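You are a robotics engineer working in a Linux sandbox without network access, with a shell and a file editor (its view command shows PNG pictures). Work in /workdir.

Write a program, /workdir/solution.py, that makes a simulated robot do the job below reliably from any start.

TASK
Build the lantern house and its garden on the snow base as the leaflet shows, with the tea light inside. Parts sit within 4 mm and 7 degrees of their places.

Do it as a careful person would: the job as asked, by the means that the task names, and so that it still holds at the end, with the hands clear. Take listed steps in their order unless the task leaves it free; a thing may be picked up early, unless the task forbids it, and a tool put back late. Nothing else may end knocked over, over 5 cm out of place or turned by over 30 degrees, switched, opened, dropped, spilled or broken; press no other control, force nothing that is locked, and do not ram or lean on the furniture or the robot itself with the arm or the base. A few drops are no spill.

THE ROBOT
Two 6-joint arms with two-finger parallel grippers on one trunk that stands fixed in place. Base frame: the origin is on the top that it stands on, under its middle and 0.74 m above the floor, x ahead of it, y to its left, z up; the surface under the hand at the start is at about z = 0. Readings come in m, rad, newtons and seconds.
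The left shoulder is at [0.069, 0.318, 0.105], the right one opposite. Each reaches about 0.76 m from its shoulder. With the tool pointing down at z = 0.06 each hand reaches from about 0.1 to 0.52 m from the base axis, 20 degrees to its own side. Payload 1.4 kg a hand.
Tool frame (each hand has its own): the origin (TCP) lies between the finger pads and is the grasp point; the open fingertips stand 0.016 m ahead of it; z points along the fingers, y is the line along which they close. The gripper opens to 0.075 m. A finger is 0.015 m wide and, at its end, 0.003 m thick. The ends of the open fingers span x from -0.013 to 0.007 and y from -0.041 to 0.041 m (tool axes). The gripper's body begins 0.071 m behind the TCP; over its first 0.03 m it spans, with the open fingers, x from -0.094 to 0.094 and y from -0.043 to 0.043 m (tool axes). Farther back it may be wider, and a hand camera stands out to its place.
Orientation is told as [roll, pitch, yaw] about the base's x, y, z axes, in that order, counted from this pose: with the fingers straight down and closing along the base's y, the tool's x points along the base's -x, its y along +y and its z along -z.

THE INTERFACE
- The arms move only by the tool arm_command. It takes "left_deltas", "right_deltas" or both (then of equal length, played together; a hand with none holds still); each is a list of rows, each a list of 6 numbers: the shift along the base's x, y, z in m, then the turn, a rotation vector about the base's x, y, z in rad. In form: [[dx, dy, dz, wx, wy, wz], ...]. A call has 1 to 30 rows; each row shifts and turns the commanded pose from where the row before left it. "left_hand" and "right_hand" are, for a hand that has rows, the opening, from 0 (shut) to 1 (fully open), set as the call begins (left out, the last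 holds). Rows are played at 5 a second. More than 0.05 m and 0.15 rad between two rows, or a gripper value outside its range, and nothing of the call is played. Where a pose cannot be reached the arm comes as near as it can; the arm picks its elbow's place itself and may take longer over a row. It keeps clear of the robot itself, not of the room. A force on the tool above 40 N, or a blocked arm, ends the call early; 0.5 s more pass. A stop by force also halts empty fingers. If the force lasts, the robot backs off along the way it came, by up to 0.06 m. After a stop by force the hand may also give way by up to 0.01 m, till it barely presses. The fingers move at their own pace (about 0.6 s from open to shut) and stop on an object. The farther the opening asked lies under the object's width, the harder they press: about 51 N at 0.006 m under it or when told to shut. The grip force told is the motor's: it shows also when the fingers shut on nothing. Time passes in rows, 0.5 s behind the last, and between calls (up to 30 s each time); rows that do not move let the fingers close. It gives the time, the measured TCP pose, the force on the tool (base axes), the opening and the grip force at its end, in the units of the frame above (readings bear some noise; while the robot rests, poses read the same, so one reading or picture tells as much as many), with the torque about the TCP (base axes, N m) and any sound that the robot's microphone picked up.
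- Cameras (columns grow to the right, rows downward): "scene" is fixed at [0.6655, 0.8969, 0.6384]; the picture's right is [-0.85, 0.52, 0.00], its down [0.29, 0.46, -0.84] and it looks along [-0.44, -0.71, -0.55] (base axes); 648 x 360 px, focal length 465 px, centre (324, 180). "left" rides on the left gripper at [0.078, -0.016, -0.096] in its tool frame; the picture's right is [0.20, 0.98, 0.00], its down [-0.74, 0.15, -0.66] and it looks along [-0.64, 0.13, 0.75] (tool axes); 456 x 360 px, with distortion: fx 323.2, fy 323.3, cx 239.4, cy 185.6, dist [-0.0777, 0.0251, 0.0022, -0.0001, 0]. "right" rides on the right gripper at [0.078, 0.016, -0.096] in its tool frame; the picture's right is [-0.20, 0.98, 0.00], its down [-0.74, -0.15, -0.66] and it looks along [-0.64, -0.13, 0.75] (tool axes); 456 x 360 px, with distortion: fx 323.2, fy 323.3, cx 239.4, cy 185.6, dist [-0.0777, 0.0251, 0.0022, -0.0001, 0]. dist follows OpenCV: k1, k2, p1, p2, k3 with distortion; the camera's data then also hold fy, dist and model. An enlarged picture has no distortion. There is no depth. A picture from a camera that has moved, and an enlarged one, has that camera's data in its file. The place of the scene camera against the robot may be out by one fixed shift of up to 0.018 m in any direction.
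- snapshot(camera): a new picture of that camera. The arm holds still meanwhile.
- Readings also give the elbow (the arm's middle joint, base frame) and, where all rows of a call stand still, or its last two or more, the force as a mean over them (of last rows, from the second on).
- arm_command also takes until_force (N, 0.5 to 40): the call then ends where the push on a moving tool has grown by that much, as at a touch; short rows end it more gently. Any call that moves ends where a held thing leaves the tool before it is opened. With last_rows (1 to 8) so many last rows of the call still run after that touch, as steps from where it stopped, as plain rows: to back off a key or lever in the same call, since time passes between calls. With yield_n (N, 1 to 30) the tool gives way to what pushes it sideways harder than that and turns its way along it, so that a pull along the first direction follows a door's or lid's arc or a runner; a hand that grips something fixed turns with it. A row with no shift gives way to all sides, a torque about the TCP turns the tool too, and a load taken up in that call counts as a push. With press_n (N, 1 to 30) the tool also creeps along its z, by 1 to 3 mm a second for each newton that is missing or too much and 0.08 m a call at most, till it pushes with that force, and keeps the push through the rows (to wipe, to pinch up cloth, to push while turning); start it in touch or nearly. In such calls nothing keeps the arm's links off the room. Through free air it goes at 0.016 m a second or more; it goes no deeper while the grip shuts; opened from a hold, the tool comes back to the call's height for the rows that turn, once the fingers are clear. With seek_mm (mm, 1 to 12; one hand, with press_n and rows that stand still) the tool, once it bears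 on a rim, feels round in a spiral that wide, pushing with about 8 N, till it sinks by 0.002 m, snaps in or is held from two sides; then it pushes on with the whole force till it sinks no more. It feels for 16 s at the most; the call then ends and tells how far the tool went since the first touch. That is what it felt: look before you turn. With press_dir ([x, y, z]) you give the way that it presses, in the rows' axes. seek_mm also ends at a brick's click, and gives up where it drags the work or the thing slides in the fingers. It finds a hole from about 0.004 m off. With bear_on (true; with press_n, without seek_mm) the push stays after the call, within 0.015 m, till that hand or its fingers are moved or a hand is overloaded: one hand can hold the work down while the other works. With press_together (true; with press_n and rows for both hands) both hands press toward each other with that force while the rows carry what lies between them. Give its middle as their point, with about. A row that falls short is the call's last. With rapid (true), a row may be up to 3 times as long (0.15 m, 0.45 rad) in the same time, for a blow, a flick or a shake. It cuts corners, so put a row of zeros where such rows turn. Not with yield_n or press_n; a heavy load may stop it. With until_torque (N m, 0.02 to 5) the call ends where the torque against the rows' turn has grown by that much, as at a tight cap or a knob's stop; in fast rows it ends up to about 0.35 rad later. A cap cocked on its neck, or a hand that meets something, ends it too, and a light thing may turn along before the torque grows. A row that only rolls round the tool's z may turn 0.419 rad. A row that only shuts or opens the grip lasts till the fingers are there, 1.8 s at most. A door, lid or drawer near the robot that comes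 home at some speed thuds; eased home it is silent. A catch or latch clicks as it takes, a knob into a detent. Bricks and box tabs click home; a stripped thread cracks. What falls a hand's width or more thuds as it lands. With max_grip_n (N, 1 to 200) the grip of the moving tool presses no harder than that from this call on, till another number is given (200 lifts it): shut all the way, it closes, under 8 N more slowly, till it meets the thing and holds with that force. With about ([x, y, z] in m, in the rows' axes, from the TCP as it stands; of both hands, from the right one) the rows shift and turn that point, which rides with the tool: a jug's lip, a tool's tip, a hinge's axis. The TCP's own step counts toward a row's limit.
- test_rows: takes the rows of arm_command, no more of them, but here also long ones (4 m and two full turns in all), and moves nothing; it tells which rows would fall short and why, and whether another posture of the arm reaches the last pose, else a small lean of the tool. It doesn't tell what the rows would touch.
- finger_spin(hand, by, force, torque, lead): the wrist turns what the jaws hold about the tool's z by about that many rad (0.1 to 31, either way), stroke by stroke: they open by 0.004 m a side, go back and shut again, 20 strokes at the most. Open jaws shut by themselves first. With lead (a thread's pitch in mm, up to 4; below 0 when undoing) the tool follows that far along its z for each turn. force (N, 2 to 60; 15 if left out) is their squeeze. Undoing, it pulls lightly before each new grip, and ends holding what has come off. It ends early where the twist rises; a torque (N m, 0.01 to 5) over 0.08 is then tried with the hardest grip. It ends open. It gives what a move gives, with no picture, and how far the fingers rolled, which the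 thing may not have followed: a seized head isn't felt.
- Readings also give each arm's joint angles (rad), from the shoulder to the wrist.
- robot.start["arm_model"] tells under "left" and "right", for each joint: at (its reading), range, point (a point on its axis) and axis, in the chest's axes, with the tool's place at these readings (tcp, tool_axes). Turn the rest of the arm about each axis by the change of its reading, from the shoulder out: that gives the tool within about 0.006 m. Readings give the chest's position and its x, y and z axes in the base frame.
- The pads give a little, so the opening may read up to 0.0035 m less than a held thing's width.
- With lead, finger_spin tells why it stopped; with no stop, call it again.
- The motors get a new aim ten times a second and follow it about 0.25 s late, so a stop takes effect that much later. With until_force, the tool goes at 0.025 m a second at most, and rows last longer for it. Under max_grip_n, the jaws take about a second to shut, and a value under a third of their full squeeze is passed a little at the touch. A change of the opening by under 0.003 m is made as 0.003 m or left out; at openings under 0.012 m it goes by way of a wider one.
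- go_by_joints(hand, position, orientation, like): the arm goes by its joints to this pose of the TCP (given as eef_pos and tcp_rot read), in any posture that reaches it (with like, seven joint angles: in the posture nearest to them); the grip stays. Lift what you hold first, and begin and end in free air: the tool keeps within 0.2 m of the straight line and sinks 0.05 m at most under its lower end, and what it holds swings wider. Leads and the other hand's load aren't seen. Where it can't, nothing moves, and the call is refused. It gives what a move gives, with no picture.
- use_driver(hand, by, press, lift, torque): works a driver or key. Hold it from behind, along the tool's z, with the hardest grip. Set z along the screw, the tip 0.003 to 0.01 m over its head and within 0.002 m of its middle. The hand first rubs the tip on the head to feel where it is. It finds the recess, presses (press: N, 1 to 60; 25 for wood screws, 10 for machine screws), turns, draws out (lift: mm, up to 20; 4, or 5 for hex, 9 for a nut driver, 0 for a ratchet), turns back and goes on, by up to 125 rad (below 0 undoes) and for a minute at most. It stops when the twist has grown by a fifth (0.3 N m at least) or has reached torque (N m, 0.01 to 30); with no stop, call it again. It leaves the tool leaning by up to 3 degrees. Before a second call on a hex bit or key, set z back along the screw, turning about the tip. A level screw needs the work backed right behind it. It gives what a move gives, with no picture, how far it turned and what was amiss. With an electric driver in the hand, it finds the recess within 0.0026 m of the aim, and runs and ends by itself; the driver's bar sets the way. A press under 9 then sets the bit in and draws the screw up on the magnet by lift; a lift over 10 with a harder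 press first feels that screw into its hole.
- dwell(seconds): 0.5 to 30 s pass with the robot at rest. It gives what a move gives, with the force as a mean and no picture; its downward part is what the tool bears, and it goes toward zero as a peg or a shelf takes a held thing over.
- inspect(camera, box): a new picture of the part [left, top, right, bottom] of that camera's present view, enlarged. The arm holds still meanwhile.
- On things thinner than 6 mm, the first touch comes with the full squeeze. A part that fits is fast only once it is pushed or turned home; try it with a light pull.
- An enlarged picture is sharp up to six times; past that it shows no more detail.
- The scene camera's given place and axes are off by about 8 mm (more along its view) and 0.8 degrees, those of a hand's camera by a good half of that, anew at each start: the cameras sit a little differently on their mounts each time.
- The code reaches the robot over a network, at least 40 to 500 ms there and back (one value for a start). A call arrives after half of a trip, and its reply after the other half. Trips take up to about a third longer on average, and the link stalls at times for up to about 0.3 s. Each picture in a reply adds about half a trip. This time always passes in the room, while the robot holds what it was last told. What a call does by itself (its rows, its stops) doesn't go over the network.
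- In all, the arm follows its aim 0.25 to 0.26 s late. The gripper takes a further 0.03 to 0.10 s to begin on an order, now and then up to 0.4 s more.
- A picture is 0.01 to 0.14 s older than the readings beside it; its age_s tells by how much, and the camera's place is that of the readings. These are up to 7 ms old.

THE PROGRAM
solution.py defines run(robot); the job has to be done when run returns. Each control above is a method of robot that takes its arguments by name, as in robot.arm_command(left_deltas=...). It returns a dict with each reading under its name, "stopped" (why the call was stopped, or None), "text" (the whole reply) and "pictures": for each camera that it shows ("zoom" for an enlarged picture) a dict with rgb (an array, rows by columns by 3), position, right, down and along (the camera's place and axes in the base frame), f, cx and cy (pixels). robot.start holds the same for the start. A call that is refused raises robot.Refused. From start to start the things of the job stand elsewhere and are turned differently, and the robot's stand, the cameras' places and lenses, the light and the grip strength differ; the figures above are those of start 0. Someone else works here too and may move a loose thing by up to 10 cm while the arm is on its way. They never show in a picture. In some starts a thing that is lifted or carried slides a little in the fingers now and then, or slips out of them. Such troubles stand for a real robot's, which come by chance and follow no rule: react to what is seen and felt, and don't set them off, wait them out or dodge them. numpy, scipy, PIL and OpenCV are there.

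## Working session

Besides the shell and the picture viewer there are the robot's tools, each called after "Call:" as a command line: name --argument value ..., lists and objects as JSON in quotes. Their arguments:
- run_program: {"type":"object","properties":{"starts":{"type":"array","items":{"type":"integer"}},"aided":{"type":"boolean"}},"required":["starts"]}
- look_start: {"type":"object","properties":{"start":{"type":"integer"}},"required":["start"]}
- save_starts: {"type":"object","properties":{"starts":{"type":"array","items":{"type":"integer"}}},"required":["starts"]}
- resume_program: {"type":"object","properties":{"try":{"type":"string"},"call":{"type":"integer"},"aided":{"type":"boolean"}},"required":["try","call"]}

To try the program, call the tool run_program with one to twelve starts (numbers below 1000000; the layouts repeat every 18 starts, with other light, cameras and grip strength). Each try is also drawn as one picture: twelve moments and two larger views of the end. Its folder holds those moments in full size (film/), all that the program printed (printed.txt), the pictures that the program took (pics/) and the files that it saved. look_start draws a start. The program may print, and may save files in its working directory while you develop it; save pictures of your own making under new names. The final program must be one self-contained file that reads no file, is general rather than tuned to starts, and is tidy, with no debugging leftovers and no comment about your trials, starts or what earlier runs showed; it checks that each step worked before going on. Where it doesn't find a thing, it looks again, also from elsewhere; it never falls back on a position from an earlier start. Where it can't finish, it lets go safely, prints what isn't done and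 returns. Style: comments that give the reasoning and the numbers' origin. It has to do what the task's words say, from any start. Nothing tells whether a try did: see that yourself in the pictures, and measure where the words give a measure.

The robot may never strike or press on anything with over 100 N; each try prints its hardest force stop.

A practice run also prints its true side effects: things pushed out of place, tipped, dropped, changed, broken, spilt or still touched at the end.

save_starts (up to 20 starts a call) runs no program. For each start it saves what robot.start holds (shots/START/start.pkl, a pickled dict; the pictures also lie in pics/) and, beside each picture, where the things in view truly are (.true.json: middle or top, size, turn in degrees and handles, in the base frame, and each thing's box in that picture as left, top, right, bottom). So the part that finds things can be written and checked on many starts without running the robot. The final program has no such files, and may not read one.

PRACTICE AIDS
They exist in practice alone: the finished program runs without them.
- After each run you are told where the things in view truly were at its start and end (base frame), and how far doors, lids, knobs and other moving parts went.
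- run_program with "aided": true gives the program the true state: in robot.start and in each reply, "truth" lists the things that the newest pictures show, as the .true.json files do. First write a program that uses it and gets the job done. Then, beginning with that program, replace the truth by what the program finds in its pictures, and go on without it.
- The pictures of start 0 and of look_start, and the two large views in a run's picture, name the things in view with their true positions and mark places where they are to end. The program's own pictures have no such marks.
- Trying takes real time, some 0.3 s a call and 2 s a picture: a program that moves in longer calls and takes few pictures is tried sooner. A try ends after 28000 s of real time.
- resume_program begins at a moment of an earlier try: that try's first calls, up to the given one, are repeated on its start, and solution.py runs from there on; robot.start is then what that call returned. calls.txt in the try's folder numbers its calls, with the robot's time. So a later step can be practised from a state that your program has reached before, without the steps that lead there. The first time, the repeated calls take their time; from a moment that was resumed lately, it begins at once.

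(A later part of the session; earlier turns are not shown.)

```bash
cd /workdir; cat src/j_job.py | head -420
```

```text
# ---------------------------------------------------------------- seating a part

# A chamfer of 1.2 mm leads a tab or peg in, and the hand lands to about 0.7 mm. A picture tells a seat's place as well
# as that across the line of sight, but worse along it, so the other arm watches from the side. Then the part is dabbed
# onto its seat, each time where the mouth is now likeliest to be, till it sinks.
LEAD_IN, TOUCH = 1.2 * MM, 0.6 * MM
DAB_HEIGHT, DAB_DEPTH = 4 * MM, 5.5 * MM                 # the arm gives 2 mm a newton, so a dab that misses presses with 2 N


def blur(shot, fit, frame, doubt):
    """The covariance, about the frame, of a fitted pose, or the given doubt where there is no fit.

    An outline that is a little off changes the size, and so the distance that the thing seems to have."""
    if not fit:
        return np.diag((doubt * UNITS) ** 2)
    line = place_of(shot.pose) - place_of(frame)
    share = EDGE_BIAS / min(0.06, norm(np.ptp(fit.outlines[0].points, axis=0)) / 2)
    bias = block_diag(spread_about(line, share * norm(line), EDGE_BIAS), spread_about(line, share / 2, share * 2))
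    return spread_in(frame, fit.spread, fit.frame) + bias


class Seating:
    """Brings an arm's load onto its target. Places are those of the load's foot, counted from the middle of the seat's mouth."""

    def __init__(self, job, arm, guise):
        self.job, self.arm, self.thing, self.seat, self.guise = job, arm, arm.load, arm.load.target, guise
        self.bottom = -self.seat.depth * EZ
        self.watcher, self.side_on_host = None, None     # the other arm, and its camera's pose against the seat's board
        self.board_pose = None                           # that board's pose, as the own camera has it
        self.spread = None                               # the covariance of the foot's place
        self.nudge = np.zeros(3)                         # makes up for what the dabs have been landing off

    def tool(self, foot):
        return self.seat.pose @ pose(p=foot - self.bottom) @ self.guise @ inv(self.thing.on_host)

    def foot(self, T=None):
        """The foot's place now, or with the part at another pose."""
        return place_of(inv(self.seat.pose) @ (self.thing.pose if T is None else T)) + self.bottom

    def post_watcher(self):
        """Send the other arm where it sees much of the part and of the seat."""
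        job, thing, host, other = self.job, self.thing, self.seat.host, self.job.other(self.arm)
        poised = self.tool(DAB_HEIGHT * EZ)
        rim = apply(host.pose, host.body.edges[:, 0])
        rim = rim[np.argsort(norm(rim - place_of(self.seat.pose)))[:120:4]]
        screens = job.bodies([thing, host]) + self.arm.as_obstacles(0, self.arm.reach(poised)[0])
        points, worth = np.vstack([rim, apply(poised @ thing.on_host, thing.body.dots)]), np.r_[[0.05] * len(rim), [0.06] * len(thing.body.dots)]
        if job.watch(other, points, worth, poised, self.arm.mount, screens):
            self.watcher = other

    def sight_board(self):
        """If the part or the house hides the seat's board from the own camera, look from near by and come back."""
        job, arm, board = self.job, self.arm, self.seat.host.root
        if not job.track(board, job.look(arm), FLAT, pose(p=place_of(self.seat.pose))):
            shot = job.look_at(board, board.pose, arm, arm.q)
            if shot and job.track(board, shot, FLAT) is False:
                job.give_up(board)
            job.park(job.other(arm))
            self.go_over()
        self.board_pose = board.pose

    def sight_seat(self, shot, side):
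        """Move the seat to where the own camera sees it or last saw it, and the watcher's camera to match. Gives both fits."""
        job, host, mouth = self.job, self.seat.host, pose(p=place_of(self.seat.pose))
        host.root.pose = self.board_pose
        own = job.track(host.root, shot, FLAT, mouth, rider=host)
        self.board_pose = host.root.pose
        if self.side_on_host is not None:
            side.pose = host.root.pose @ self.side_on_host
        other = side and job.anchor(host.root, side, OTHER_ARM if self.side_on_host is None else STILL, mouth, 0.5, rider=host)
        if not (own or other) and False in (own, other):
            job.give_up(host.root)
        if other:
            self.side_on_host = inv(host.root.pose) @ side.pose
        return (job.track(host, shot, SEATED), side and job.anchor(host, side, SEATED)) if host.host else (own, other)

    def sight(self, doubts=HELD):
        """See where the part is against its seat, and how well that is known. Tells whether any camera saw it.

        The own camera sees a flat part edge on, so it seeks a large slide only where the watcher does not show it."""
        job, thing, host = self.job, self.thing, self.seat.host
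        frame, tool = pose(p=place_of(thing.pose)), self.arm.pose if thing.host is self.arm else None
        shot = job.look(self.arm)
        side = self.watcher and job.look(self.watcher, apply(thing.pose, thing.body.middle[None] / 2)[0], 0.05 + 0.6 * thing.body.radius)
        own_seat, side_seat = self.sight_seat(shot, side) if host else (None, None)
        other = side_seat and job.fit(thing, side, SIDELONG[:len(doubts)], least=0.5)
        slid = [moved(thing.pose, step_in(tool, thing.pose, other.pose) * SLIDING, tool)] if other and tool is not None else []
        own = job.track(thing, shot, doubts[:1] if other and thing.flat else doubts, tool, hints=slid)
        part_spread, seat_spread = blur(shot, own, frame, SIDELONG[0]), blur(shot, own_seat, frame, FLAT[0])
        spread = part_spread + seat_spread
        if other:                                            # a Kalman step, shared out between the part and its seat
            weight = np.linalg.inv(spread + blur(side, side_seat, frame, None) + blur(side, other, frame, None))
            apart = step_in(frame, thing.pose, other.pose)
            T = moved(thing.pose, part_spread @ weight @ apart, frame)
            host.root.pose = moved(host.root.pose, -seat_spread @ weight @ apart * [1, 1, 1, 0, 0, 1], frame)
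            thing.pose = T
            print("   fused", (spread @ weight @ apart / UNITS).round(1), ((apart - spread @ weight @ apart) / UNITS).round(1), round(np.sqrt(apart @ weight @ apart), 1))
            spread = (spread - spread @ weight @ spread) * max(1, apart @ weight @ apart / 6)
        self.spread = self.seat.pose[:3, :3].T @ spread[:3, :3] @ self.seat.pose[:3, :3]
        job.robot.compare(self)
        return bool(own or other)

    def may_be_home(self, slack):
        """Whether the last look lets the foot be within about `slack` of the seat's bottom."""
        miss = self.foot() - self.bottom
        return miss @ np.linalg.solve(4 * self.spread + slack ** 2 * np.eye(3), miss) < 1

    def caught(self):
        """Whether this is the roof with one end still on a gable, which tilts its ridge by 5 degrees."""
        return self.thing.name == "roof" and abs(self.thing.miss(self.seat)[4]) > 3 * DEG

    def over(self, place):
        """The foot's place just over this one. A dab that jammed half way in makes the mouth seem lower than it is."""
        return np.r_[place[:2], max(place[2], 0) + DAB_HEIGHT]

    def hover(self):
        return raised(self.arm, self.tool(self.bottom), self.seat.aside)

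    def go_over(self):
        self.job.travel(self.arm, self.arm.reach(self.hover())[0], rest=2)

    def approach(self):
        """Go over the seat, and again if the pictures from there show it elsewhere."""
        self.job.park(self.job.other(self.arm))
        if self.seat.host:
            self.seat.host.root.level()
        self.go_over()
        if self.seat.host:
            self.sight_board()
            self.post_watcher()
        for _ in range(2):
            self.sight()
            if alike(self.hover(), self.arm.pose, 8 * MM, 8 * DEG):
                break
            self.guise = self.job.best_guise(self.arm, self.seat)
            if self.guise is None:
                raise Trouble(f"the {self.thing.name} has slid in the fingers")
            self.go_over()

    def poise(self, place, doubts=HELD):
        """Hold the part just over this place and look. If it has slid far in the fingers, the way has to be planned anew."""
        tool = self.tool(self.over(place) + self.seat.own_aside / 4)
        self.arm.follow([tool], 0.004)
        if self.arm.settle(tool, place_of(self.thing.on_host), 1.2 * MM) > 6 * MM:
            raise Trouble(f"the {self.thing.name} does not get over its place")
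        self.sight(doubts)
        if not (alike(tool, self.tool(self.over(place)), 0.015, 12 * DEG) and self.arm.holds(self.arm.load_width)):
            raise Trouble(f"the {self.thing.name} has slid in the fingers")

    def lower(self, place, heights, angles, firm=0):
        """Rock the part through these heights over the place. It is expected to bear from the height `firm` down."""
        pivot, presses = place_of(self.thing.on_host), np.clip(firm - heights, 0, DAB_DEPTH)[:, None]
        sideways = self.arm.downward(pivot) @ self.seat.pose[:3, :3] * LEVEL
        self.arm.follow(rocking(self.tool(place + heights[:, None] * EZ + presses * sideways), pivot, angles), 0.004)

    def dab(self, aim, depth):
        """Touch down at the aim. The next dab makes up for half of this one's error, but does not fight an obstacle."""
        heights = np.interp(np.arange(16), [4, 10], [self.over(aim)[2] - aim[2], -depth])
        self.lower(aim + self.nudge, heights, [14, 11, 8, 4, 0, 0, 0, 0, 12, 14, 14, 12, 9, 5, 0, 0])
        self.nudge = np.clip(self.nudge + (aim - self.foot()) * LEVEL / 2, -1.5 * MM, 1.5 * MM)
        print("   dab", (aim / MM).round(1), (self.foot() / MM).round(1), self.arm.force)
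        return self.foot()

    def lay(self):
        """Any place on the table will do."""
        self.poise(np.zeros(3))
        self.dab(np.zeros(3), 0.7 * DAB_DEPTH)
        return True

    def likeliest_mouth(self, misses):
        """Where to dab next, given the poses that were asked for and reached by the dabs that did not sink.

        The height at which they were stopped tells where along a line of sight the mouth is."""
        mouths = RANDOM.standard_t(3, (3000, 3)) @ np.linalg.cholesky(self.spread + TOUCH ** 2 * np.eye(3)).T
        odds = np.ones(len(mouths))
        if misses:
            feet = self.foot(np.array(misses))
            near = np.exp(-(norm(mouths[:, None, None, :2] - feet[..., :2]) / LEAD_IN) ** 4)
            odds = (1 - near * [0.4, 0.8]).prod((1, 2)) / (1 + ((mouths[:, 2] - np.percentile(feet[:, 1, 2], 70)) / TOUCH) ** 2) ** 1.5
        gains = np.exp(-(cdist(mouths[:600, :2], mouths[:, :2]) / LEAD_IN) ** 2) @ odds
        return np.r_[mouths[gains.argmax(), :2], np.average(mouths[:, 2], weights=odds)]

    def press_on(self, aim, place):
        """Press deeper at this place for as long as the part gives way. Tells whether it has sunk into something."""
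        depth, before = self.seat.depth, aim[2]
        for pressed in np.arange(2 * DAB_DEPTH, depth + DAB_DEPTH + 2 * MM, DAB_DEPTH):
            if self.foot()[2] > before - LEAD_IN:
                break
            before = self.foot()[2]
            heights = -np.minimum(pressed - np.r_[3.6, 1.8, [0] * 6] * MM, depth + 4 * MM)
            self.lower(np.r_[place[:2], aim[2]], heights, [10, 12, 14, 12, 9, 5, 0, 0], -depth)
            print("     on", (self.foot() / MM).round(1), self.arm.force)
        return self.foot()[2] < max(aim[2], -0.2 * depth) - 0.6 * depth

    def insert(self):
        """Dab till the part sinks, and see that it has sunk into its seat.

        All but the plates may swivel in the fingers with each dab. A host that stands on the base itself, the roof or the
        snowman, may move with each too, and is dragged back."""
        host, swivels = self.seat.host, self.thing.name not in SLOTS
        wobbly, aim, misses = host.host is not None, np.zeros(3), []
        for count in range(14):
            if swivels or count % 3 == 0:
                self.poise(aim, DABBED if count and swivels else HELD)
            if not count:
                first_place = place_of(host.on_host @ self.seat.on_host)
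            aim = self.likeliest_mouth(misses)
            landed = self.dab(aim, DAB_DEPTH)
            misses.append([self.tool(aim) @ self.thing.on_host, self.thing.pose])
            sunk = self.press_on(aim, aim if wobbly else landed)
            if sunk:
                self.sight(HELD[:1]) or self.sight()
                sunk = self.may_be_home(3.5 * MM) and not self.caught()
                print("   home", sunk, ((self.foot() - self.bottom) / MM).round(1), self.arm.force)
            on_base = host.on_host @ self.seat.on_host
            drift = (place_of(on_base) - first_place) @ on_base[:3, :3] * LEVEL
            if wobbly and norm(drift) > 1.5 * MM:
                print("     back", (drift / MM).round(1))
                self.lower(self.foot() - drift, np.full(6, -3 * MM), [10, 12, 9, 5, 0, 0])
            if sunk:
                return True
            if self.foot()[2] < max(aim[2], 0) - 2 * LEAD_IN:
                self.arm.follow([self.tool(self.over(np.r_[self.foot()[:2], aim[2]]))], 0.003)

    def sits(self):
        """Whether the part, once let go, is on its seat, with a margin against the 4 mm and 7 degrees allowed.

        Taking it out again has its risks too, so a doubtful part is first looked at from better places."""
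        self.thing.put(self.seat.host, self.seat.pose @ self.guise)
        good = self.sight(SEATED) and self.may_be_home(2.7 * MM) and norm(self.thing.miss(self.seat)[3:5]) < 4.5 * DEG
        print("   sits", good, (self.thing.miss(self.seat) / UNITS).round(1))
        if not good and self.seat.host:
            self.thing.pose = self.seat.pose @ self.guise
            good = self.job.examine(self.thing) and self.thing.within(self.seat, 3 * MM, 5.5 * DEG)
            print("   examined", good, (self.thing.miss(self.seat) / UNITS).round(1))
        if not good or self.caught():
            return False
        if self.thing.has_face and self.seat is self.thing.home:
            self.job.sight_face(self.thing)
            if abs(self.thing.miss(self.seat)[5]) > 4 * DEG:
                return False
        self.thing.on_host = self.seat.on_host @ (np.eye(4) if self.seat is self.thing.home else self.guise)
        return True


# ---------------------------------------------------------------- building

FRONT = -EY


class Job(Scene):
    def __init__(self, robot):
        super().__init__(robot)
        self.parts = [thing for thing in self.things.values() if thing.grips]
        self.undone = list(self.parts)

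    def spare_seats(self, thing, anyhow=False):
        """Free seats that fit the thing, then free places on the table. There it is stood on a tab or peg only if need be.

        The table's edges are not known, but it surely reaches from one thing on it to another."""
        others = [t for t in self.things.values() if t.placed and t is not thing]
        places = np.array([place_of(t.pose) for t in others if t.grips])
        seats = [seat for seat in thing.spares if norm(places - place_of(seat.pose)).min() > 0.015]
        feet = [arm_foot(hand) for hand in HANDS]
        fixed = [(MAST, np.eye(4), 0.03), (STAND, self.leaflet.pose, 0.03)] + [(FOOT, foot_pose(hand), 0.03) for hand in HANDS]
        for rest in thing.rests[bool(thing.spares) and not anyhow:]:
            ends, (share, yaw, luck) = RANDOM.choice([place_of(t.pose) for t in others] + feet, (2, 1000)), RANDOM.random((3, 1000))
            x, y, _ = (ends[0] + share[:, None] * (ends[1] - ends[0])).T
            poses = standing(x, y, 0, 2 * np.pi * yaw) @ pose(p=-apply(rest, thing.body.middle[None])[0] * LEVEL) @ rest
            room = clearance(apply(poses, thing.body.dots), np.zeros(len(thing.body.dots)), fixed + self.bodies([thing]), 0.07)
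            prices = 0.05 * cdist(place_of(poses), feet).max(1) + 0.02 * luck - room
            seats += [Seat(None, poses[k]) for k in np.argsort(prices) if room[k] > 0.02][:24]
        return seats

    def holds_on(self, thing):
        return {arm: Holds(arm, thing, self.obstacles(arm, [thing], alone=True)) for arm in self.arms}

    def ways_home(self, thing, holds, taking):
        """Given what it costs the arms to take each hold: rows of the prices in all, the arm, and the seat that it goes to.

        Where it is dear to go straight home, the thing may be left on a spare seat, from which either arm can take it anew."""
        ways = [(prices + holds[arm].leaving(thing.home), arm, thing.home) for arm, prices in taking.items()]
        if min(prices.min() for prices, _, _ in ways) > 2 * RELAY:
            for seat in (seat for seat in self.spare_seats(thing) if tilt_of(seat.pose) < 1):
                onward = RELAY + min((each.leaving(seat) + each.leaving(thing.home)).min() for each in holds.values())
                ways += [(prices + holds[arm].leaving(seat) + onward, arm, seat) for arm, prices in taking.items()]
        return ways

    def plan(self, thing, arms):
        """The cheapest arm and hold (tool pose in the thing, width) with which to take the thing. Sets its target.

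        A hand that picks up a fallen thing would meet the table in standing it up, so the thing is to change hands."""
        holds = self.holds_on(thing)
        taking = {arm: holds[arm].taking() for arm in arms}
        ways = self.ways_home(thing, holds, taking) if tilt_of(thing.pose) < 1 else []
        for arm in [] if any(np.isfinite(way[0]).any() for way in ways) else arms:
            onward = np.min([way[0] for way in self.ways_home(thing, holds, {self.other(arm): 0})], 0)
            ways.append((holds[arm].passing(taking[arm], holds[self.other(arm)], onward), arm, None))
        prices, arm, thing.target = min(ways, key=lambda way: way[0].min())
        for k in cheapest(prices, 1):
            print("  plan", arm.hand, round(prices[k], 1), k[0] // len(LEANS), round(LEANS[k[0] % len(LEANS)] / DEG), "RELAY" * (thing.target is not thing.home))
            return arm, holds[arm].tools[k], holds[arm].widths[k[0]]
        if not thing.host:
            thing.lose()                                     # it may not lie as it is thought to
        raise Trouble(f"there is no hold on the {thing.name}")

    def plan_passing(self, giver):
        """The other arm's hold on the giver's load, its width, the seat that it goes to, and the giver's joint angles."""
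        thing, taker, holds = giver.load, self.other(giver), self.holds_on(giver.load)
        ways = self.ways_home(thing, holds, {taker: 0})
        prices = holds[taker].beside(np.min([way[0] for way in ways], 0), giver, inv(thing.on_host), giver.load_width)
        for k in cheapest(prices, 12):
            q = meeting(holds[giver], holds[taker], holds[taker].tools[k])
            if q is not None:
                print("  plan", taker.hand, round(prices[k], 1), k[0] // len(LEANS), round(LEANS[k[0] % len(LEANS)] / DEG), "PASS", min(ways, key=lambda way: way[0][k])[2] is thing.home)
                return holds[taker].tools[k], holds[taker].widths[k[0]], min(ways, key=lambda way: way[0][k])[2], q
        raise Trouble(f"the {thing.name} cannot be handed over as it is held")

    def sight(self, thing, shot):
        """Make sure of a thing that is to be taken, and of the board that it stands in."""
        if not shot:
            raise Trouble(f"there is no view of the {thing.name}")
        if thing.host and self.track(thing.root, shot, FLAT) is False:
            self.give_up(thing.root)
        if not self.track(thing, shot, LOOSE):
            self.give_up(thing)

    def sight_again(self, thing, shot):
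        """From where the fingers come in, a plate is seen edge on; the board that it stands in places it better."""
        if not (thing.host and self.track(thing.root, shot, FLAT, rider=thing) or self.track(thing, shot, JUST_SEEN, least=0.25)):
            self.give_up(thing)

    def sight_face(self, thing):
        """Find which way the snowman looks, from his likeliest front. A turn that hides his face scores nothing, and
        one that expects it where it is not scores less."""
        turns, scores = turn(2, np.arange(360) * DEG), np.zeros(360)
        for _ in range(4):
            shot = self.look_at(thing, thing.pose, side=FRONT)
            self.sight(thing, shot)
            points = apply(thing.pose @ turns, FACE).reshape(-1, 3)
            plain = [(Body(*thing.body.solids[:-1]), thing.pose, 0), *self.bodies([thing])]
            shown = shot.shows(shot.pixels(points)) & ~hidden(place_of(shot.pose), points, plain)
            like = likeness(sample(shot.tones, shot.pixels(points)).reshape(360, -1, 3), FACE_PAINTS)
            scores += ((like - 0.25) * shown.reshape(360, -1)).sum(1)
            best = sum(np.roll(scores, k) for k in range(-3, 4)).argmax()
            thing.pose, scores = thing.pose @ turns[best], np.roll(scores, -best)
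            print("   face", best, round(yaw_of(thing.pose) / DEG), scores[0].round(1))
            if scores[0] > 2:
                break

    def take(self, thing):
        if thing.has_face and not thing.at_home:
            self.sight_face(thing)
        arm, hold, width = self.plan(thing, self.arms)
        self.sight(thing, self.look_at(thing, thing.pose, arm, arm.reach(backed(arm, thing.pose @ hold))[0]))
        self.park(self.other(arm))
        for _ in range(3):
            arm, hold, width = self.plan(thing, [arm])
            arm.set_gap(width + SPARE, 1)
            planned = thing.pose @ hold
            self.travel(arm, arm.reach(backed(arm, planned))[0], rest=2)
            self.sight_again(thing, self.look(arm))
            if norm(place_of(thing.pose @ hold) - place_of(planned)) < 5 * MM:
                return self.lift(arm, self.grasp(arm, thing, hold, width))
        raise Trouble(f"the {thing.name} does not stay put")

    def grasp(self, arm, thing, hold, width):
        """Come in along the fingers and shut them. Gives the tool's pose."""
        tool = thing.pose @ hold
        try:
            arm.follow([backed(arm, tool, share) for share in (1, 0.8, 0.6, 0.45, 0.3, 0.2, 0.1, 0.05)], 0.004)
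            if arm.settle(tool, FINGERTIP, 1.3 * MM) > 3 * MM:
                raise Trouble(f"the fingers do not get around the {thing.name}")
            off = step_between(np.eye(4), inv(tool) @ arm.pose)
            arm.set_gap(0, 6, max_grip_n=thing.squeeze)
            print("  grip", (off * np.repeat([1 / MM, 1 / DEG], 3)).round(1), "gap", round(arm.gap / MM, 1), width / MM)
            if not arm.holds(width):
                raise Trouble(f"the fingers missed the {thing.name}")
        except Trouble:
            self.let_go(arm, width)
            raise
        thing.host, thing.on_host = arm, inv(hold @ stepped(np.eye(4), off * SLIDING))
        arm.load, arm.load_width = thing, width
        return tool

    def hand_over(self, giver):
        """Pass the load to the other hand. The arms do not quite agree on places, so the taker looks from two sides first."""
        thing, taker = giver.load, self.other(giver)
        self.park(taker)
        self.track(thing, self.look(giver), HELD, giver.pose)
        hold, width, target, q = self.plan_passing(giver)
        self.travel(giver, q, rest=2)
        self.track(thing, self.look(giver), HELD, giver.pose)
        held, dots = thing.on_host, apply(thing.pose, thing.body.dots)
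        try:
            taker.set_gap(width + SPARE, 1)
            self.watch(taker, dots, np.full(len(dots), 0.1), thing.pose @ hold, taker.mount, giver.as_obstacles(0))
            self.track(thing, self.look(taker, dots.mean(0), 0.05 + thing.body.radius), OFFERED)
            self.travel(taker, taker.reach(backed(taker, thing.pose @ hold))[0], rest=2)
            if not self.track(thing, self.look(taker), (LOOSE[0], OFFERED[1]), least=0.3):
                raise Trouble(f"the {thing.name} is not where it is held out")
            self.grasp(taker, thing, hold, width)
        except Trouble:
            thing.on_host = held
            raise
        thing.target = target
        self.let_go(giver, giver.load_width)

    def lift(self, arm, tool):
        clear = shift(z=LIFT) @ tool
        arm.follow([clear, *line(clear, raised(arm, tool), 0.008, 0.04)], 0.004)

    def let_go(self, arm, width):
        """Stop pushing, open the fingers where they are, and draw them back."""
        tool = arm.pose
        arm.follow([tool] * 2, 0.004)
        arm.set_gap(width + SPARE, 3)
        arm.load = None
```

```bash
cd /workdir; sed -n 420,600p src/j_job.py; cat dev/common.py dev/e7.py
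```

```text
        arm.load = None
        arm.follow([backed(arm, tool, share) for share in (0.1, 0.2, 0.3, 0.45, 0.6, 0.8, 1, 1)])

    def best_guise(self, arm, seat):
        """The turn in which the arm's load is best left on the seat, or None if the arm cannot leave it there."""
        thing = arm.load
        lenient = [(body, T, margin - 3 * MM) for body, T, margin in self.obstacles(arm, alone=True)]
        prices = station_prices(arm, thing, seat.pose, (seat.pose @ thing.guises @ inv(thing.on_host))[None],
                                np.array([arm.load_width]), turning_prices(thing, seat), lenient, seat.aside)[0]
        return thing.guises[prices.argmin()] if np.isfinite(prices.min()) else None

    def set_down(self, arm, seats):
        """Leave the arm's load on the first of these seats that it can reach as it is held. Tells whether it sits there."""
        thing = arm.load
        for thing.target in seats:
            guise = self.best_guise(arm, thing.target)
            if guise is not None:
                break
        else:
            thing.target = None                              # it has to change hands
            raise Trouble(f"the {thing.name} cannot be set down as it is held")
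        seating = Seating(self, arm, guise)
        seating.approach()
        mark(self, "over " + thing.name)
        try:
            if not (seating.insert() if thing.target.depth else seating.lay()):
                raise Trouble(f"the {thing.name} does not go into its place")
        except Trouble:
            self.lift(arm, arm.pose)
            raise
        self.let_go(arm, arm.load_width)
        return seating.sits()

    def install(self, thing):
        """Bring the thing home, whatever befalls it on the way. If it will not go in as it is held, it is set down elsewhere."""
        failures = 0
        for arm in self.arms:
            arm.refused.clear()
        for _ in range(14):
            try:
                del self.shots[:-1]                          # older pictures no longer show the table as it is
                self.take_stock()
                if thing.host not in self.arms:
                    self.take(thing)
                if thing.target is None and failures < 3:
                    self.hand_over(thing.host)
                spares, target = self.spare_seats(thing, failures > 2), [thing.target] * bool(thing.target)
                sits = self.set_down(thing.host, target + spares if failures < 2 else spares + target)
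                if sits and thing.target is thing.home:
                    return
                failures = 0
            except Trouble as trouble:
                print(f"{trouble}; trying again")
                failures = (failures + (not self.missing())) * (thing.host in self.arms)
                self.check_loads()
        raise Trouble(f"the {thing.name} does not get into its place")

    def check_loads(self):
        """The fingers shut when their load slips. It has then fallen, unless they have caught it again."""
        for arm in self.arms:
            thing = arm.load
            if thing and (arm.slipped or not arm.holds(arm.load_width)):
                arm.load, arm.slipped = None, False
                arm.set_gap(0, 6)
                if arm.gap > 1.5 * MM:
                    self.regain(arm, thing)
                else:
                    thing.pose = shift(z=-apply(thing.pose, thing.body.dots)[:, 2].min()) @ thing.pose
                    thing.lose()

    def regain(self, arm, thing):
        """Find how far the thing has slid and swung, given that it touches both fingers."""
        def pinched(T):
            return np.all([np.abs(clearance(apply(inv(T) @ tool, balls[:, :3]), balls[:, 3], [(thing.body, np.eye(4), 0)])) < 2 * MM
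                           for balls in (finger, finger * [1, -1, 1, 1])], 0)

        arm.load, arm.load_width = thing, arm.gap + MM
        tool, finger, shot = arm.pose, FINGER_BALLS + [0, arm.load_width / 2, 0, 0], self.look(arm)
        slides = RANDOM.normal(size=(4, 3000, 6)) * [15, 0, 25, 0, 35, 0] * UNITS
        T = max((self.search(thing, [shot], pinched, poses=each) for each in moved(thing.pose, slides, tool)), key=lambda each: each[1])[0]
        if T is not None:
            print("  regain", (step_in(tool, thing.pose, T) / UNITS).round())
            thing.pose = moved(thing.pose, step_in(tool, thing.pose, T) * SLIDING, tool)

    def anchored_look(self, thing, side):
        """A picture of the thing from that side, with the camera placed by the board that bears it."""
        shot = self.look_at(thing, thing.pose, side=side)
        return shot and self.anchor(thing.root, shot, OTHER_ARM, pose(p=place_of(thing.pose))) and shot

    def examine(self, thing):
        """Place a seated part against its board, from near by and from two sides. Tells whether it was seen."""
        shots = [self.anchored_look(thing, side) for side in (EX / 2 + EY, EX / 2 - EY)]
        return any([self.track(thing, shot, SEATED) for shot in shots if shot])

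    def strays(self):
        """The parts that later steps have put out of place. All are seen from two sides, and doubtful ones examined."""
        def doubtful(thing, shot):
            fit = shot and self.fit(thing, shot, SEATED)
            return fit is False or fit and not alike(*(T @ pose(p=thing.body.middle) for T in (thing.pose, fit.pose)), 3 * MM, 5 * DEG)

        overviews = [self.anchored_look(self.base, side) or None for side in (FRONT + EX, FRONT - EX)]
        return [thing for thing in self.parts[1:]            # the tea light is shut in
                if any(doubtful(thing, shot) for shot in overviews)
                and not (self.examine(thing) and thing.within(thing.home, 3.7 * MM, 6.5 * DEG))]

    def build(self):
        if not self.base.found:
            self.survey()
        for _ in range(3):
            while self.undone:
                mark(self, self.undone[0].name)
                self.install(self.undone[0])
                self.robot.judge(self, self.undone[0])
                self.undone.pop(0)
            mark(self, "end")
            strays = self.strays()
            self.undone = [thing for thing in self.parts if thing in strays or thing.host in strays]
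            if not self.undone:
                return
            if self.parts.index(self.undone[0]) <= self.parts.index(self.things["roof"]):
                break                                        # these cannot be taken out without pulling the house down
        raise Trouble("parts have come out of place")

    def retire(self):
        """Set down what a hand still holds, and draw both arms back."""
        self.check_loads()
        for arm in self.arms:
            for step in (lambda: arm.load and self.set_down(arm, self.spare_seats(arm.load) + self.spare_seats(arm.load, True)), lambda: self.park(arm)):
                try:
                    step()
                except Trouble as trouble:
                    print(trouble)


def run(robot):
    job = Job(robot)
    try:
        job.build()
        print("The lantern house and its garden are built.")
    except (Trouble, robot.Refused) as trouble:
        print(f"Stopped, as {trouble}. Not done: {', '.join(thing.name for thing in job.undone)}.")
    job.retire()


import pickle, time, traceback
np.set_printoptions(precision=4,suppress=True,linewidth=170,legacy='1.25')
NAMES={'snow base':'base','battery tea light':'tea light','red door gable':'red gable','white back gable':'white gable','picket fence':'fence','grey roof':'roof','orange chimney':'chimney','tall fir tree':'tall tree','small fir tree':'small tree','wooden snowman':'snowman','star post':'star','black top hat':'hat','garden block':'garden block','wall block':'rack','lantern house leaflet':'leaflet','side wall':'wall'}
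def pack(s): return (s.rgb.astype(np.uint8),s.lens.focal,s.lens.centre,s.lens.distortion,s.pose,s.blind.astype(np.uint8),s.arm.hand,s.q,s.gap,s.reading,getattr(s,'fits',[]))
class Spy:
    def __init__(s,robot): s.r=robot;s.start=robot.start;s.Refused=robot.Refused;s.truth={};s.n=0;s.log=[];s.seen={};s.done={};s.current=None;s.damaged=None;s.note(robot.start)
    def note(s,r):
        for x in r.get('truth',[]):
            k=NAMES.get(x['name'],x['name'])
            s.truth[k]=[y for y in r['truth'] if y['name']==x['name']]
        sc=s.__dict__.get('sc')
        if sc is None: return
        for x in r.get('truth',[]):
            k=NAMES.get(x['name'],x['name']);c=np.array(x['centre']);held=[a.load.name for a in sc.arms if a.load]
            if k=='wall':
                if not s.done.get('right wall'): continue
                k=min(('left wall','right wall'),key=lambda n:norm(place_of(sc.things[n].home.pose)-c))
            if k in held or k not in sc.things or (k==s.current and k not in s.seen): s.seen.pop(k,None);continue
            if k in s.seen and (norm(c-s.seen[k][0])>0.0025 or abs(x['tilt']-s.seen[k][1])>3):
                print('  WATCH',s.n+1,k,s.seen[k],'->',c,x['tilt'],x['yaw'])
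                if s.done.get(k) and norm(c-s.done[k])>0.008: s.damaged=k
                s.seen[k]=(c,x['tilt'])
            s.seen.setdefault(k,(c,x['tilt']))
    def compare(s,se):
        try:
            th,sc=se.thing,se.job;b=s.truth['base'][0];B=standing(*b['centre'][:2],0,b['yaw']*DEG);G=B@inv(sc.base.pose)
            g=apply(G@th.pose,(th.body.middle*[0,0,1])[None])[0];S=(G@se.seat.pose)[:3,:3]
            x=min(s.truth['wall' if 'wall' in th.name else th.name],key=lambda x:norm(x['centre']-g))
            print('   = foot',(se.foot()/MM).round(1),'true-est',((x['centre']-g)@S/MM).round(),'tilt',x['tilt'],round(tilt_of(th.pose)/DEG,1))
        except KeyError: pass
    def brief(s): return [l for l in s.last['text'].splitlines() if not l.startswith(('left','right','time','chest'))]
    def judge(s,sc,thing):
        try:
            b=s.truth['base'][0];B=standing(*b['centre'][:2],0,b['yaw']*DEG);G=B@inv(sc.base.pose)@thing.home.pose
            g=apply(G,(thing.body.middle*[0,0,1])[None])[0]
            x=min(s.truth['wall' if 'wall' in thing.name else thing.name],key=lambda x:norm(x['centre']-g))
            s.done[thing.name]=list(x['centre']);s.seen[thing.name]=(np.array(x['centre']),x['tilt'])
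            print('  TRUE',((x['centre']-g)@B[:3,:3]/MM).round(),'foot',x['foot_top_z'][0],'tilt',x['tilt'],'yaw',round(wrap(x['yaw']*DEG-yaw_of(G))/DEG),'base',b['centre'][:2],b['yaw'])
        except KeyError: pass
    def __getattr__(s,k):
        def f(**kw):
            r=getattr(s.r,k)(**kw);s.note(r);s.last=r;s.n+=1
            s.log.append((k,kw,{a:b for a,b in r.items() if a!='pictures'}))
            if k=='arm_command' and 'seek_mm' not in kw and (r['stopped'] or 'reach' in r['text']):print('  !',s.n,r['stopped'],[l[:200] for l in r['text'].splitlines() if 'reach' in l])
            if s.damaged and not globals().get('GO_ON'): raise RuntimeError('damaged '+s.damaged)
            if s.n-s.__dict__.get('since',s.n)>300: raise RuntimeError('too long')
            return r
        return f
import base64,zlib
def state_of(sc):
    name=lambda h:None if h is None else getattr(h,'name',None) or h.hand
    arms=[{k:(v.__dict__ if k=='lens' else name(v) if k=='load' else v) for k,v in a.__dict__.items() if k!='robot'} for a in sc.arms]
    things={k:(name(t.host),t.on_host) for k,t in sc.things.items()};targets={k:([t.home]+t.spares).index(t.target) for k,t in sc.things.items() if t.target in [t.home]+t.spares[:4] and t.target and t.target.host}
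    return copy.deepcopy(dict(undone=[t.name for t in sc.undone],arms=arms,things=things,targets=targets,parking=[sc.parking[a] for a in sc.arms],n=sc.robot.n,truth=sc.robot.truth,extra={k:v for k,v in sc.__dict__.items() if k in('notes',)}))
def restore(cls,robot,d):
    sc=cls.__new__(cls);sc.robot=robot;sc.things=kit();sc.base,sc.leaflet=sc.things['base'],sc.things['leaflet'];sc.shots,sc.sightings,sc.arms=[],[],[]
    for x in d['arms']:
        a=Arm.__new__(Arm);a.__dict__.update(x);a.robot=robot;a.lens=Lens.__new__(Lens);a.lens.__dict__.update(x['lens']);a.load=x['load'] and sc.things[x['load']];a.load_width=x.get('load_width',0.005);a.refused=x.get('refused',[]);a.slipped=False;a.trail=x.get('trail',[]);sc.arms.append(a)
    by={**sc.things,**{a.hand:a for a in sc.arms},None:None}
    for k,(h,T) in d['things'].items(): sc.things[k].host,sc.things[k].on_host=by[h],T
    for k,t in sc.things.items(): t.target=([t.home]+t.spares)[d.get('targets',{}).get(k,0)]
    sc.parking=dict(zip(sc.arms,d['parking']));robot.n=d['n'];robot.truth=d['truth'];sc.__dict__.update(d['extra'])
    sc.parts=[t for t in sc.things.values() if t.grips];sc.undone=[sc.things[k] for k in d['undone']] if 'undone' in d else [t for t in sc.parts if not t.at_home]
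    return sc
MARKS={}
def mark(sc,label):
    key=label
    while key in MARKS: key+='+'
    MARKS[key]=state_of(sc);sc.robot.current=label if label in sc.things else sc.robot.current;print('# mark',label,sc.robot.n,round(time.process_time()),__import__('resource').getrusage(0).ru_maxrss//1024)
    if label in sc.things or label=='end': sc.robot.since=sc.robot.n
def unblob(b): return pickle.loads(zlib.decompress(base64.b64decode(b)))
ALL=[]
_look=Scene.look
def _keep(sc,*a):
    ALL.append(_look(sc,*a))
    for k,x in enumerate(ALL):
        if type(x) is not tuple and x not in sc.shots: ALL[k]=pack(x)
    return ALL[-1]
Scene.look=_keep
def harness(robot,body):
    import sys,io
    real=sys.stdout;sys.stdout=open('log.txt','w',buffering=1)
    robot=Spy(robot);t=time.process_time()
    if 'BLOB' in globals(): sc=restore(Job,robot,unblob(BLOB))
    else: sc=Job(robot);sc.robot=robot
    n0=robot.n;robot.sc=sc
    try: body(sc)
    except Trouble as e: print('TROUBLE',e)
    except Exception: print(traceback.format_exc()[-700:])
    print('cpu',round(time.process_time()-t),'calls',robot.n,'pics',len(ALL),'MB',__import__('resource').getrusage(0).ru_maxrss//1024)
    pickle.dump(([s if type(s) is tuple else pack(s) for s in ALL],[('none',{},{})]*n0+robot.log,{k:t.pose for k,t in sc.things.items() if t.found},[(a.errors,a.nominal_mount) for a in sc.arms]),open('out.pkl','wb'))
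    pickle.dump(MARKS,open('marks.pkl','wb'))
    sys.stdout.close();sys.stdout=real;print(''.join(l[:150] for l in open('log.txt').readlines()[-2:]))
def body(sc):
    if 'BLOB' in globals():
        for t in sc.parts:
            if t not in sc.undone: print(t.name,end='');sc.robot.judge(sc,t)
    sc.build();sc.retire();print('BUILT')
def run(robot): harness(robot,body)
```

Call:
run_program --starts '[54,90,92,95,99,101]' --aided true

```text
start 54: the program ran to its end; ended at 1298 s after 551 calls; force stops 0; side effects: none; picture: runs/040_start54/film.png
truly, at the start (base frame, m): snow base middle [0.28, 0.32, 0.01], turned 131.0 degrees; battery tea light middle [0.142, 0.146, 0.019], turned 175.0 degrees; red door gable middle [0.491, 0.376, 0.066], turned -129.0 degrees; white back gable middle [0.533, 0.341, 0.066], turned -129.0 degrees; side wall middle [0.406, 0.445, 0.043], turned -129.0 degrees; side wall middle [0.448, 0.411, 0.043], turned -129.0 degrees; picket fence middle [0.363, 0.48, 0.029], turned -129.0 degrees; grey roof middle [0.467, 0.18, 0.04], turned -132.0 degrees; orange chimney middle [0.033, 0.16, 0.021], turned -120.0 degrees; tall fir tree middle [0.245, -0.149, 0.055], turned 54.0 degrees; small fir tree middle [0.059, 0.104, 0.038], turned 54.0 degrees; wooden snowman middle [0.299, 0.042, 0.038], turned 123.0 degrees; star post middle [0.196, -0.056, 0.063], turned -133.0 degrees; black top hat middle [0.259, 0.14, 0.009], turned -68.0 degrees; garden block middle [0.22, -0.03, 0.008], turned -133.0 degrees; lantern house leaflet middle [0.556, -0.004, 0.133], turned -135.0 degrees
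truly, at the end (base frame, m): snow base middle [0.28, 0.32, 0.01], turned 131.0 degrees; red door gable middle [0.305, 0.335, 0.07], turned 131.0 degrees; white back gable middle [0.239, 0.278, 0.07], turned 131.0 degrees; side wall middle [0.244, 0.338, 0.047], turned -139.0 degrees; picket fence middle [0.381, 0.304, 0.033], turned 131.0 degrees; grey roof middle [0.27, 0.305, 0.113], turned -49.0 degrees; orange chimney middle [0.27, 0.305, 0.162], turned -144.0 degrees; tall fir tree middle [0.31, 0.216, 0.065], turned -91.0 degrees; small fir tree middle [0.18, 0.359, 0.048], turned -166.0 degrees; wooden snowman middle [0.25, 0.416, 0.048], turned 129.0 degrees; star post middle [0.357, 0.257, 0.067], turned 131.0 degrees; black top hat middle [0.25, 0.415, 0.086], turned 1.0 degrees
BUILT
cpu 268 calls 551 pics 196 MB 1593

start 90: the program ran to its end; ended at 862 s after 347 calls; force stops 0; side effects: none; picture: runs/040_start90/film.png
truly, at the start (base frame, m): snow base middle [0.28, 0.32, 0.01], turned 131.0 degrees; battery tea light middle [0.142, 0.146, 0.019], turned 175.0 degrees; red door gable middle [0.491, 0.376, 0.066], turned -129.0 degrees; white back gable middle [0.533, 0.341, 0.066], turned -129.0 degrees; side wall middle [0.406, 0.445, 0.043], turned -129.0 degrees; side wall middle [0.448, 0.411, 0.043], turned -129.0 degrees; picket fence middle [0.363, 0.48, 0.029], turned -129.0 degrees; grey roof middle [0.467, 0.18, 0.04], turned -132.0 degrees; orange chimney middle [0.033, 0.16, 0.021], turned -120.0 degrees; tall fir tree middle [0.245, -0.149, 0.055], turned 54.0 degrees; small fir tree middle [0.059, 0.104, 0.038], turned 54.0 degrees; wooden snowman middle [0.299, 0.042, 0.038], turned 123.0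 degrees; star post middle [0.196, -0.056, 0.063], turned -133.0 degrees; black top hat middle [0.259, 0.14, 0.009], turned -68.0 degrees; garden block middle [0.22, -0.03, 0.008], turned -133.0 degrees; lantern house leaflet middle [0.556, -0.004, 0.133], turned -135.0 degrees
truly, at the end (base frame, m): snow base middle [0.28, 0.32, 0.01], turned 131.0 degrees; red door gable middle [0.306, 0.335, 0.07], turned 131.0 degrees; side wall middle [0.244, 0.339, 0.047], turned -139.0 degrees; picket fence middle [0.363, 0.48, 0.029], turned -129.0 degrees; grey roof middle [0.276, 0.31, 0.113], turned -49.0 degrees; orange chimney middle [0.271, 0.31, 0.168], turned 144.0 degrees; tall fir tree middle [0.245, -0.149, 0.055], turned 54.0 degrees; small fir tree middle [0.059, 0.104, 0.038], turned 54.0 degrees; wooden snowman middle [0.299, 0.042, 0.038], turned 123.0 degrees; star post middle [0.196, -0.056, 0.063], turned -133.0 degrees; black top hat middle [0.259, 0.14, 0.009], turned -68.0 degrees; wall block middle [0.452, 0.407, 0.008], turned -129.0 degrees; garden block middle [0.22, -0.03, 0.008], turned -133.0 degrees; lantern house leaflet middle [0.556, -0.004, 0.133], turned -135.0 degrees

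cpu 182 calls 347 pics 121 MB 1565

start 92: the program ran to its end; ended at 1506 s after 526 calls; force stops 0; side effects: none; picture: runs/040_start92/film.png
truly, at the start (base frame, m): snow base middle [0.316, 0.303, 0.01], turned -41.0 degrees; battery tea light middle [0.136, 0.25, 0.019], turned 159.0 degrees; red door gable middle [0.508, 0.407, 0.066], turned -124.0 degrees; white back gable middle [0.553, 0.377, 0.066], turned -124.0 degrees; side wall middle [0.416, 0.469, 0.043], turned -124.0 degrees; side wall middle [0.462, 0.438, 0.043], turned -124.0 degrees; picket fence middle [0.371, 0.499, 0.029], turned -124.0 degrees; grey roof middle [0.431, 0.12, 0.04], turned -135.0 degrees; orange chimney middle [0.174, 0.202, 0.021], turned 3.0 degrees; tall fir tree middle [0.287, 0.078, 0.055], turned -62.0 degrees; small fir tree middle [-0.039, 0.102, 0.038], turned -55.0 degrees; wooden snowman middle [0.22, 0.16, 0.038], turned 156.0 degrees; star post middle [0.198, -0.031, 0.063], turned -134.0 degrees; black top hat middle [0.083, -0.051, 0.009], turned -85.0 degrees; garden block middle [0.223, -0.006, 0.008], turned -134.0 degrees; lantern house leaflet middle [0.55, -0.005, 0.133], turned -136.0 degrees
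truly, at the end (base frame, m): snow base middle [0.316, 0.303, 0.01], turned -41.0 degrees; red door gable middle [0.294, 0.286, 0.07], turned 139.0 degrees; white back gable middle [0.35, 0.35, 0.07], turned 139.0 degrees; side wall middle [0.29, 0.346, 0.047], turned -131.0 degrees; picket fence middle [0.214, 0.305, 0.033], turned 139.0 degrees; grey roof middle [0.321, 0.316, 0.113], turned -41.0 degrees; orange chimney middle [0.321, 0.317, 0.162], turned 115.0 degrees; tall fir tree middle [0.272, 0.401, 0.065], turned 4.0 degrees; small fir tree middle [0.42, 0.279, 0.048], turned 156.0 degrees; wooden snowman middle [0.36, 0.213, 0.048], turned -41.0 degrees; star post middle [0.23, 0.354, 0.067], turned -41.0 degrees; black top hat middle [0.36, 0.213, 0.086], turned 136.0 degrees
BUILT
cpu 283 calls 526 pics 194 MB 1624

start 95: the program ran to its end; ended at 1479 s after 548 calls; force stops 0; side effects: none; picture: runs/040_start95/film.png
truly, at the start (base frame, m): snow base middle [0.332, 0.175, 0.01], turned -136.0 degrees; battery tea light middle [0.284, 0.317, 0.019], turned -143.0 degrees; red door gable middle [0.489, 0.354, 0.066], turned -155.0 degrees; white back gable middle [0.512, 0.304, 0.066], turned -155.0 degrees; side wall middle [0.442, 0.454, 0.043], turned -155.0 degrees; side wall middle [0.465, 0.404, 0.043], turned -155.0 degrees; picket fence middle [0.419, 0.504, 0.029], turned -155.0 degrees; grey roof middle [0.408, 0.014, 0.04], turned -135.0 degrees; orange chimney middle [0.217, 0.054, 0.021], turned 119.0 degrees; tall fir tree middle [0.26, -0.003, 0.055], turned 46.0 degrees; small fir tree middle [0.035, 0.127, 0.013], turned 173.0 degrees; wooden snowman middle [0.338, -0.199, 0.038], turned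 34.0 degrees; star post middle [0.173, -0.108, 0.063], turned -127.0 degrees; black top hat middle [0.195, 0.222, 0.009], turned -151.0 degrees; garden block middle [0.194, -0.08, 0.008], turned -127.0 degrees; lantern house leaflet middle [0.58, -0.053, 0.133], turned -135.0 degrees
truly, at the end (base frame, m): snow base middle [0.332, 0.175, 0.01], turned -136.0 degrees; red door gable middle [0.317, 0.198, 0.07], turned -136.0 degrees; side wall middle [0.377, 0.197, 0.047], turned 134.0 degrees; side wall middle [0.315, 0.138, 0.047], turned 134.0 degrees; picket fence middle [0.342, 0.277, 0.033], turned -136.0 degrees; grey roof middle [0.345, 0.169, 0.113], turned -136.0 degrees; orange chimney middle [0.345, 0.169, 0.162], turned 122.0 degrees; tall fir tree middle [0.434, 0.211, 0.065], turned -52.0 degrees; small fir tree middle [0.299, 0.073, 0.048], turned 100.0 degrees; wooden snowman middle [0.238, 0.14, 0.048], turned -136.0 degrees; star post middle [0.39, 0.256, 0.067], turned 44.0 degrees; black top hat middle [0.238, 0.14, 0.086], turned -145.0 degrees
BUILT
cpu 257 calls 548 pics 193 MB 1650

start 99: the program ran to its end; ended at 1396 s after 541 calls; force stops 0; side effects: none; picture: runs/040_start99/film.png
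truly, at the start (base frame, m): snow base middle [0.29, -0.037, 0.01], turned -86.0 degrees; battery tea light middle [0.284, -0.376, 0.019], turned -140.0 degrees; red door gable middle [0.376, 0.267, 0.066], turned -68.0 degrees; white back gable middle [0.433, 0.29, 0.066], turned -68.0 degrees; side wall middle [0.281, 0.228, 0.043], turned -68.0 degrees; side wall middle [0.331, 0.249, 0.043], turned -68.0 degrees; picket fence middle [0.23, 0.207, 0.029], turned -68.0 degrees; grey roof middle [0.468, 0.036, 0.04], turned -86.0 degrees; orange chimney middle [0.151, -0.056, 0.021], turned 29.0 degrees; tall fir tree middle [0.367, -0.378, 0.055], turned -175.0 degrees; small fir tree middle [0.442, -0.383, 0.038], turned -50.0 degrees; wooden snowman middle [0.144, -0.18, 0.038], turned 111.0 degrees; star post middle [0.408, -0.277, 0.063], turned -93.0 degrees; black top hat middle [0.213, -0.345, 0.009], turned -56.0 degrees; garden block middle [0.405, -0.245, 0.008], turned -90.0 degrees; wall block middle [0.336, 0.251, 0.008], turned -68.0 degrees
truly, at the end (base frame, m): snow base middle [0.29, -0.037, 0.01], turned -86.0 degrees; red door gable middle [0.262, -0.033, 0.07], turned -87.0 degrees; white back gable middle [0.346, -0.028, 0.07], turned -87.0 degrees; side wall middle [0.301, 0.011, 0.047], turned 4.0 degrees; side wall middle [0.307, -0.073, 0.047], turned 4.0 degrees; picket fence middle [0.219, 0.037, 0.033], turned -86.0 degrees; grey roof middle [0.304, -0.031, 0.113], turned -87.0 degrees; orange chimney middle [0.304, -0.031, 0.162], turned -16.0 degrees; tall fir tree middle [0.329, 0.063, 0.065], turned 105.0 degrees; small fir tree middle [0.345, -0.129, 0.048], turned 0.0 degrees; wooden snowman middle [0.256, -0.131,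 0.048], turned -86.0 degrees; star post middle [0.263, 0.06, 0.067], turned -87.0 degrees; black top hat middle [0.255, -0.132, 0.086], turned -59.0 degrees; garden block middle [0.407, -0.245, 0.008], turned -89.0 degrees; lantern house leaflet middle [0.646, -0.022, 0.133], turned -89.0 degrees
TROUBLE parts have come out of place
cpu 287 calls 541 pics 200 MB 1588

start 101: the program ran to its end; ended at 1403 s after 495 calls; force stops 0; side effects: none; picture: runs/040_start101/film.png
truly, at the start (base frame, m): snow base middle [0.3, 0.341, 0.01], turned -38.0 degrees; battery tea light middle [0.093, 0.176, 0.019], turned -163.0 degrees; red door gable middle [0.578, 0.353, 0.066], turned -143.0 degrees; white back gable middle [0.611, 0.309, 0.066], turned -143.0 degrees; side wall middle [0.512, 0.441, 0.043], turned -143.0 degrees; side wall middle [0.545, 0.397, 0.043], turned -143.0 degrees; picket fence middle [0.479, 0.485, 0.029], turned -143.0 degrees; grey roof middle [0.362, 0.097, 0.04], turned -48.0 degrees; orange chimney middle [0.0, 0.18, 0.021], turned -46.0 degrees; tall fir tree middle [0.137, -0.114, 0.055], turned -33.0 degrees; small fir tree middle [0.215, 0.206, 0.038], turned -73.0 degrees; wooden snowman middle [0.183, -0.154, 0.016], turned -168.0 degrees; star post middle [0.192, -0.013, 0.063], turned -137.0 degrees; black top hat middle [0.095, -0.009, 0.009], turned -9.0 degrees; garden block middle [0.218, 0.011, 0.008], turned -137.0 degrees; lantern house leaflet middle [0.556, -0.004, 0.133], turned -135.0 degrees
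truly, at the end (base frame, m): snow base middle [0.3, 0.341, 0.01], turned -38.0 degrees; red door gable middle [0.28, 0.323, 0.07], turned 142.0 degrees; white back gable middle [0.332, 0.389, 0.07], turned 141.0 degrees; side wall middle [0.272, 0.382, 0.047], turned -128.0 degrees; side wall middle [0.339, 0.329, 0.047], turned -128.0 degrees; picket fence middle [0.198, 0.338, 0.033], turned 142.0 degrees; grey roof middle [0.305, 0.354, 0.113], turned -38.0 degrees; orange chimney middle [0.305, 0.354, 0.162], turned 126.0 degrees; tall fir tree middle [0.252, 0.437, 0.065], turned -89.0 degrees; small fir tree middle [0.406, 0.321, 0.048], turned -130.0 degrees; wooden snowman middle [0.348, 0.253, 0.048], turned -41.0 degrees; star post middle [0.213, 0.388, 0.067], turned -39.0 degrees; black top hat middle [0.347, 0.252, 0.086], turned -5.0 degrees
BUILT
cpu 253 calls 495 pics 183 MB 1646
```

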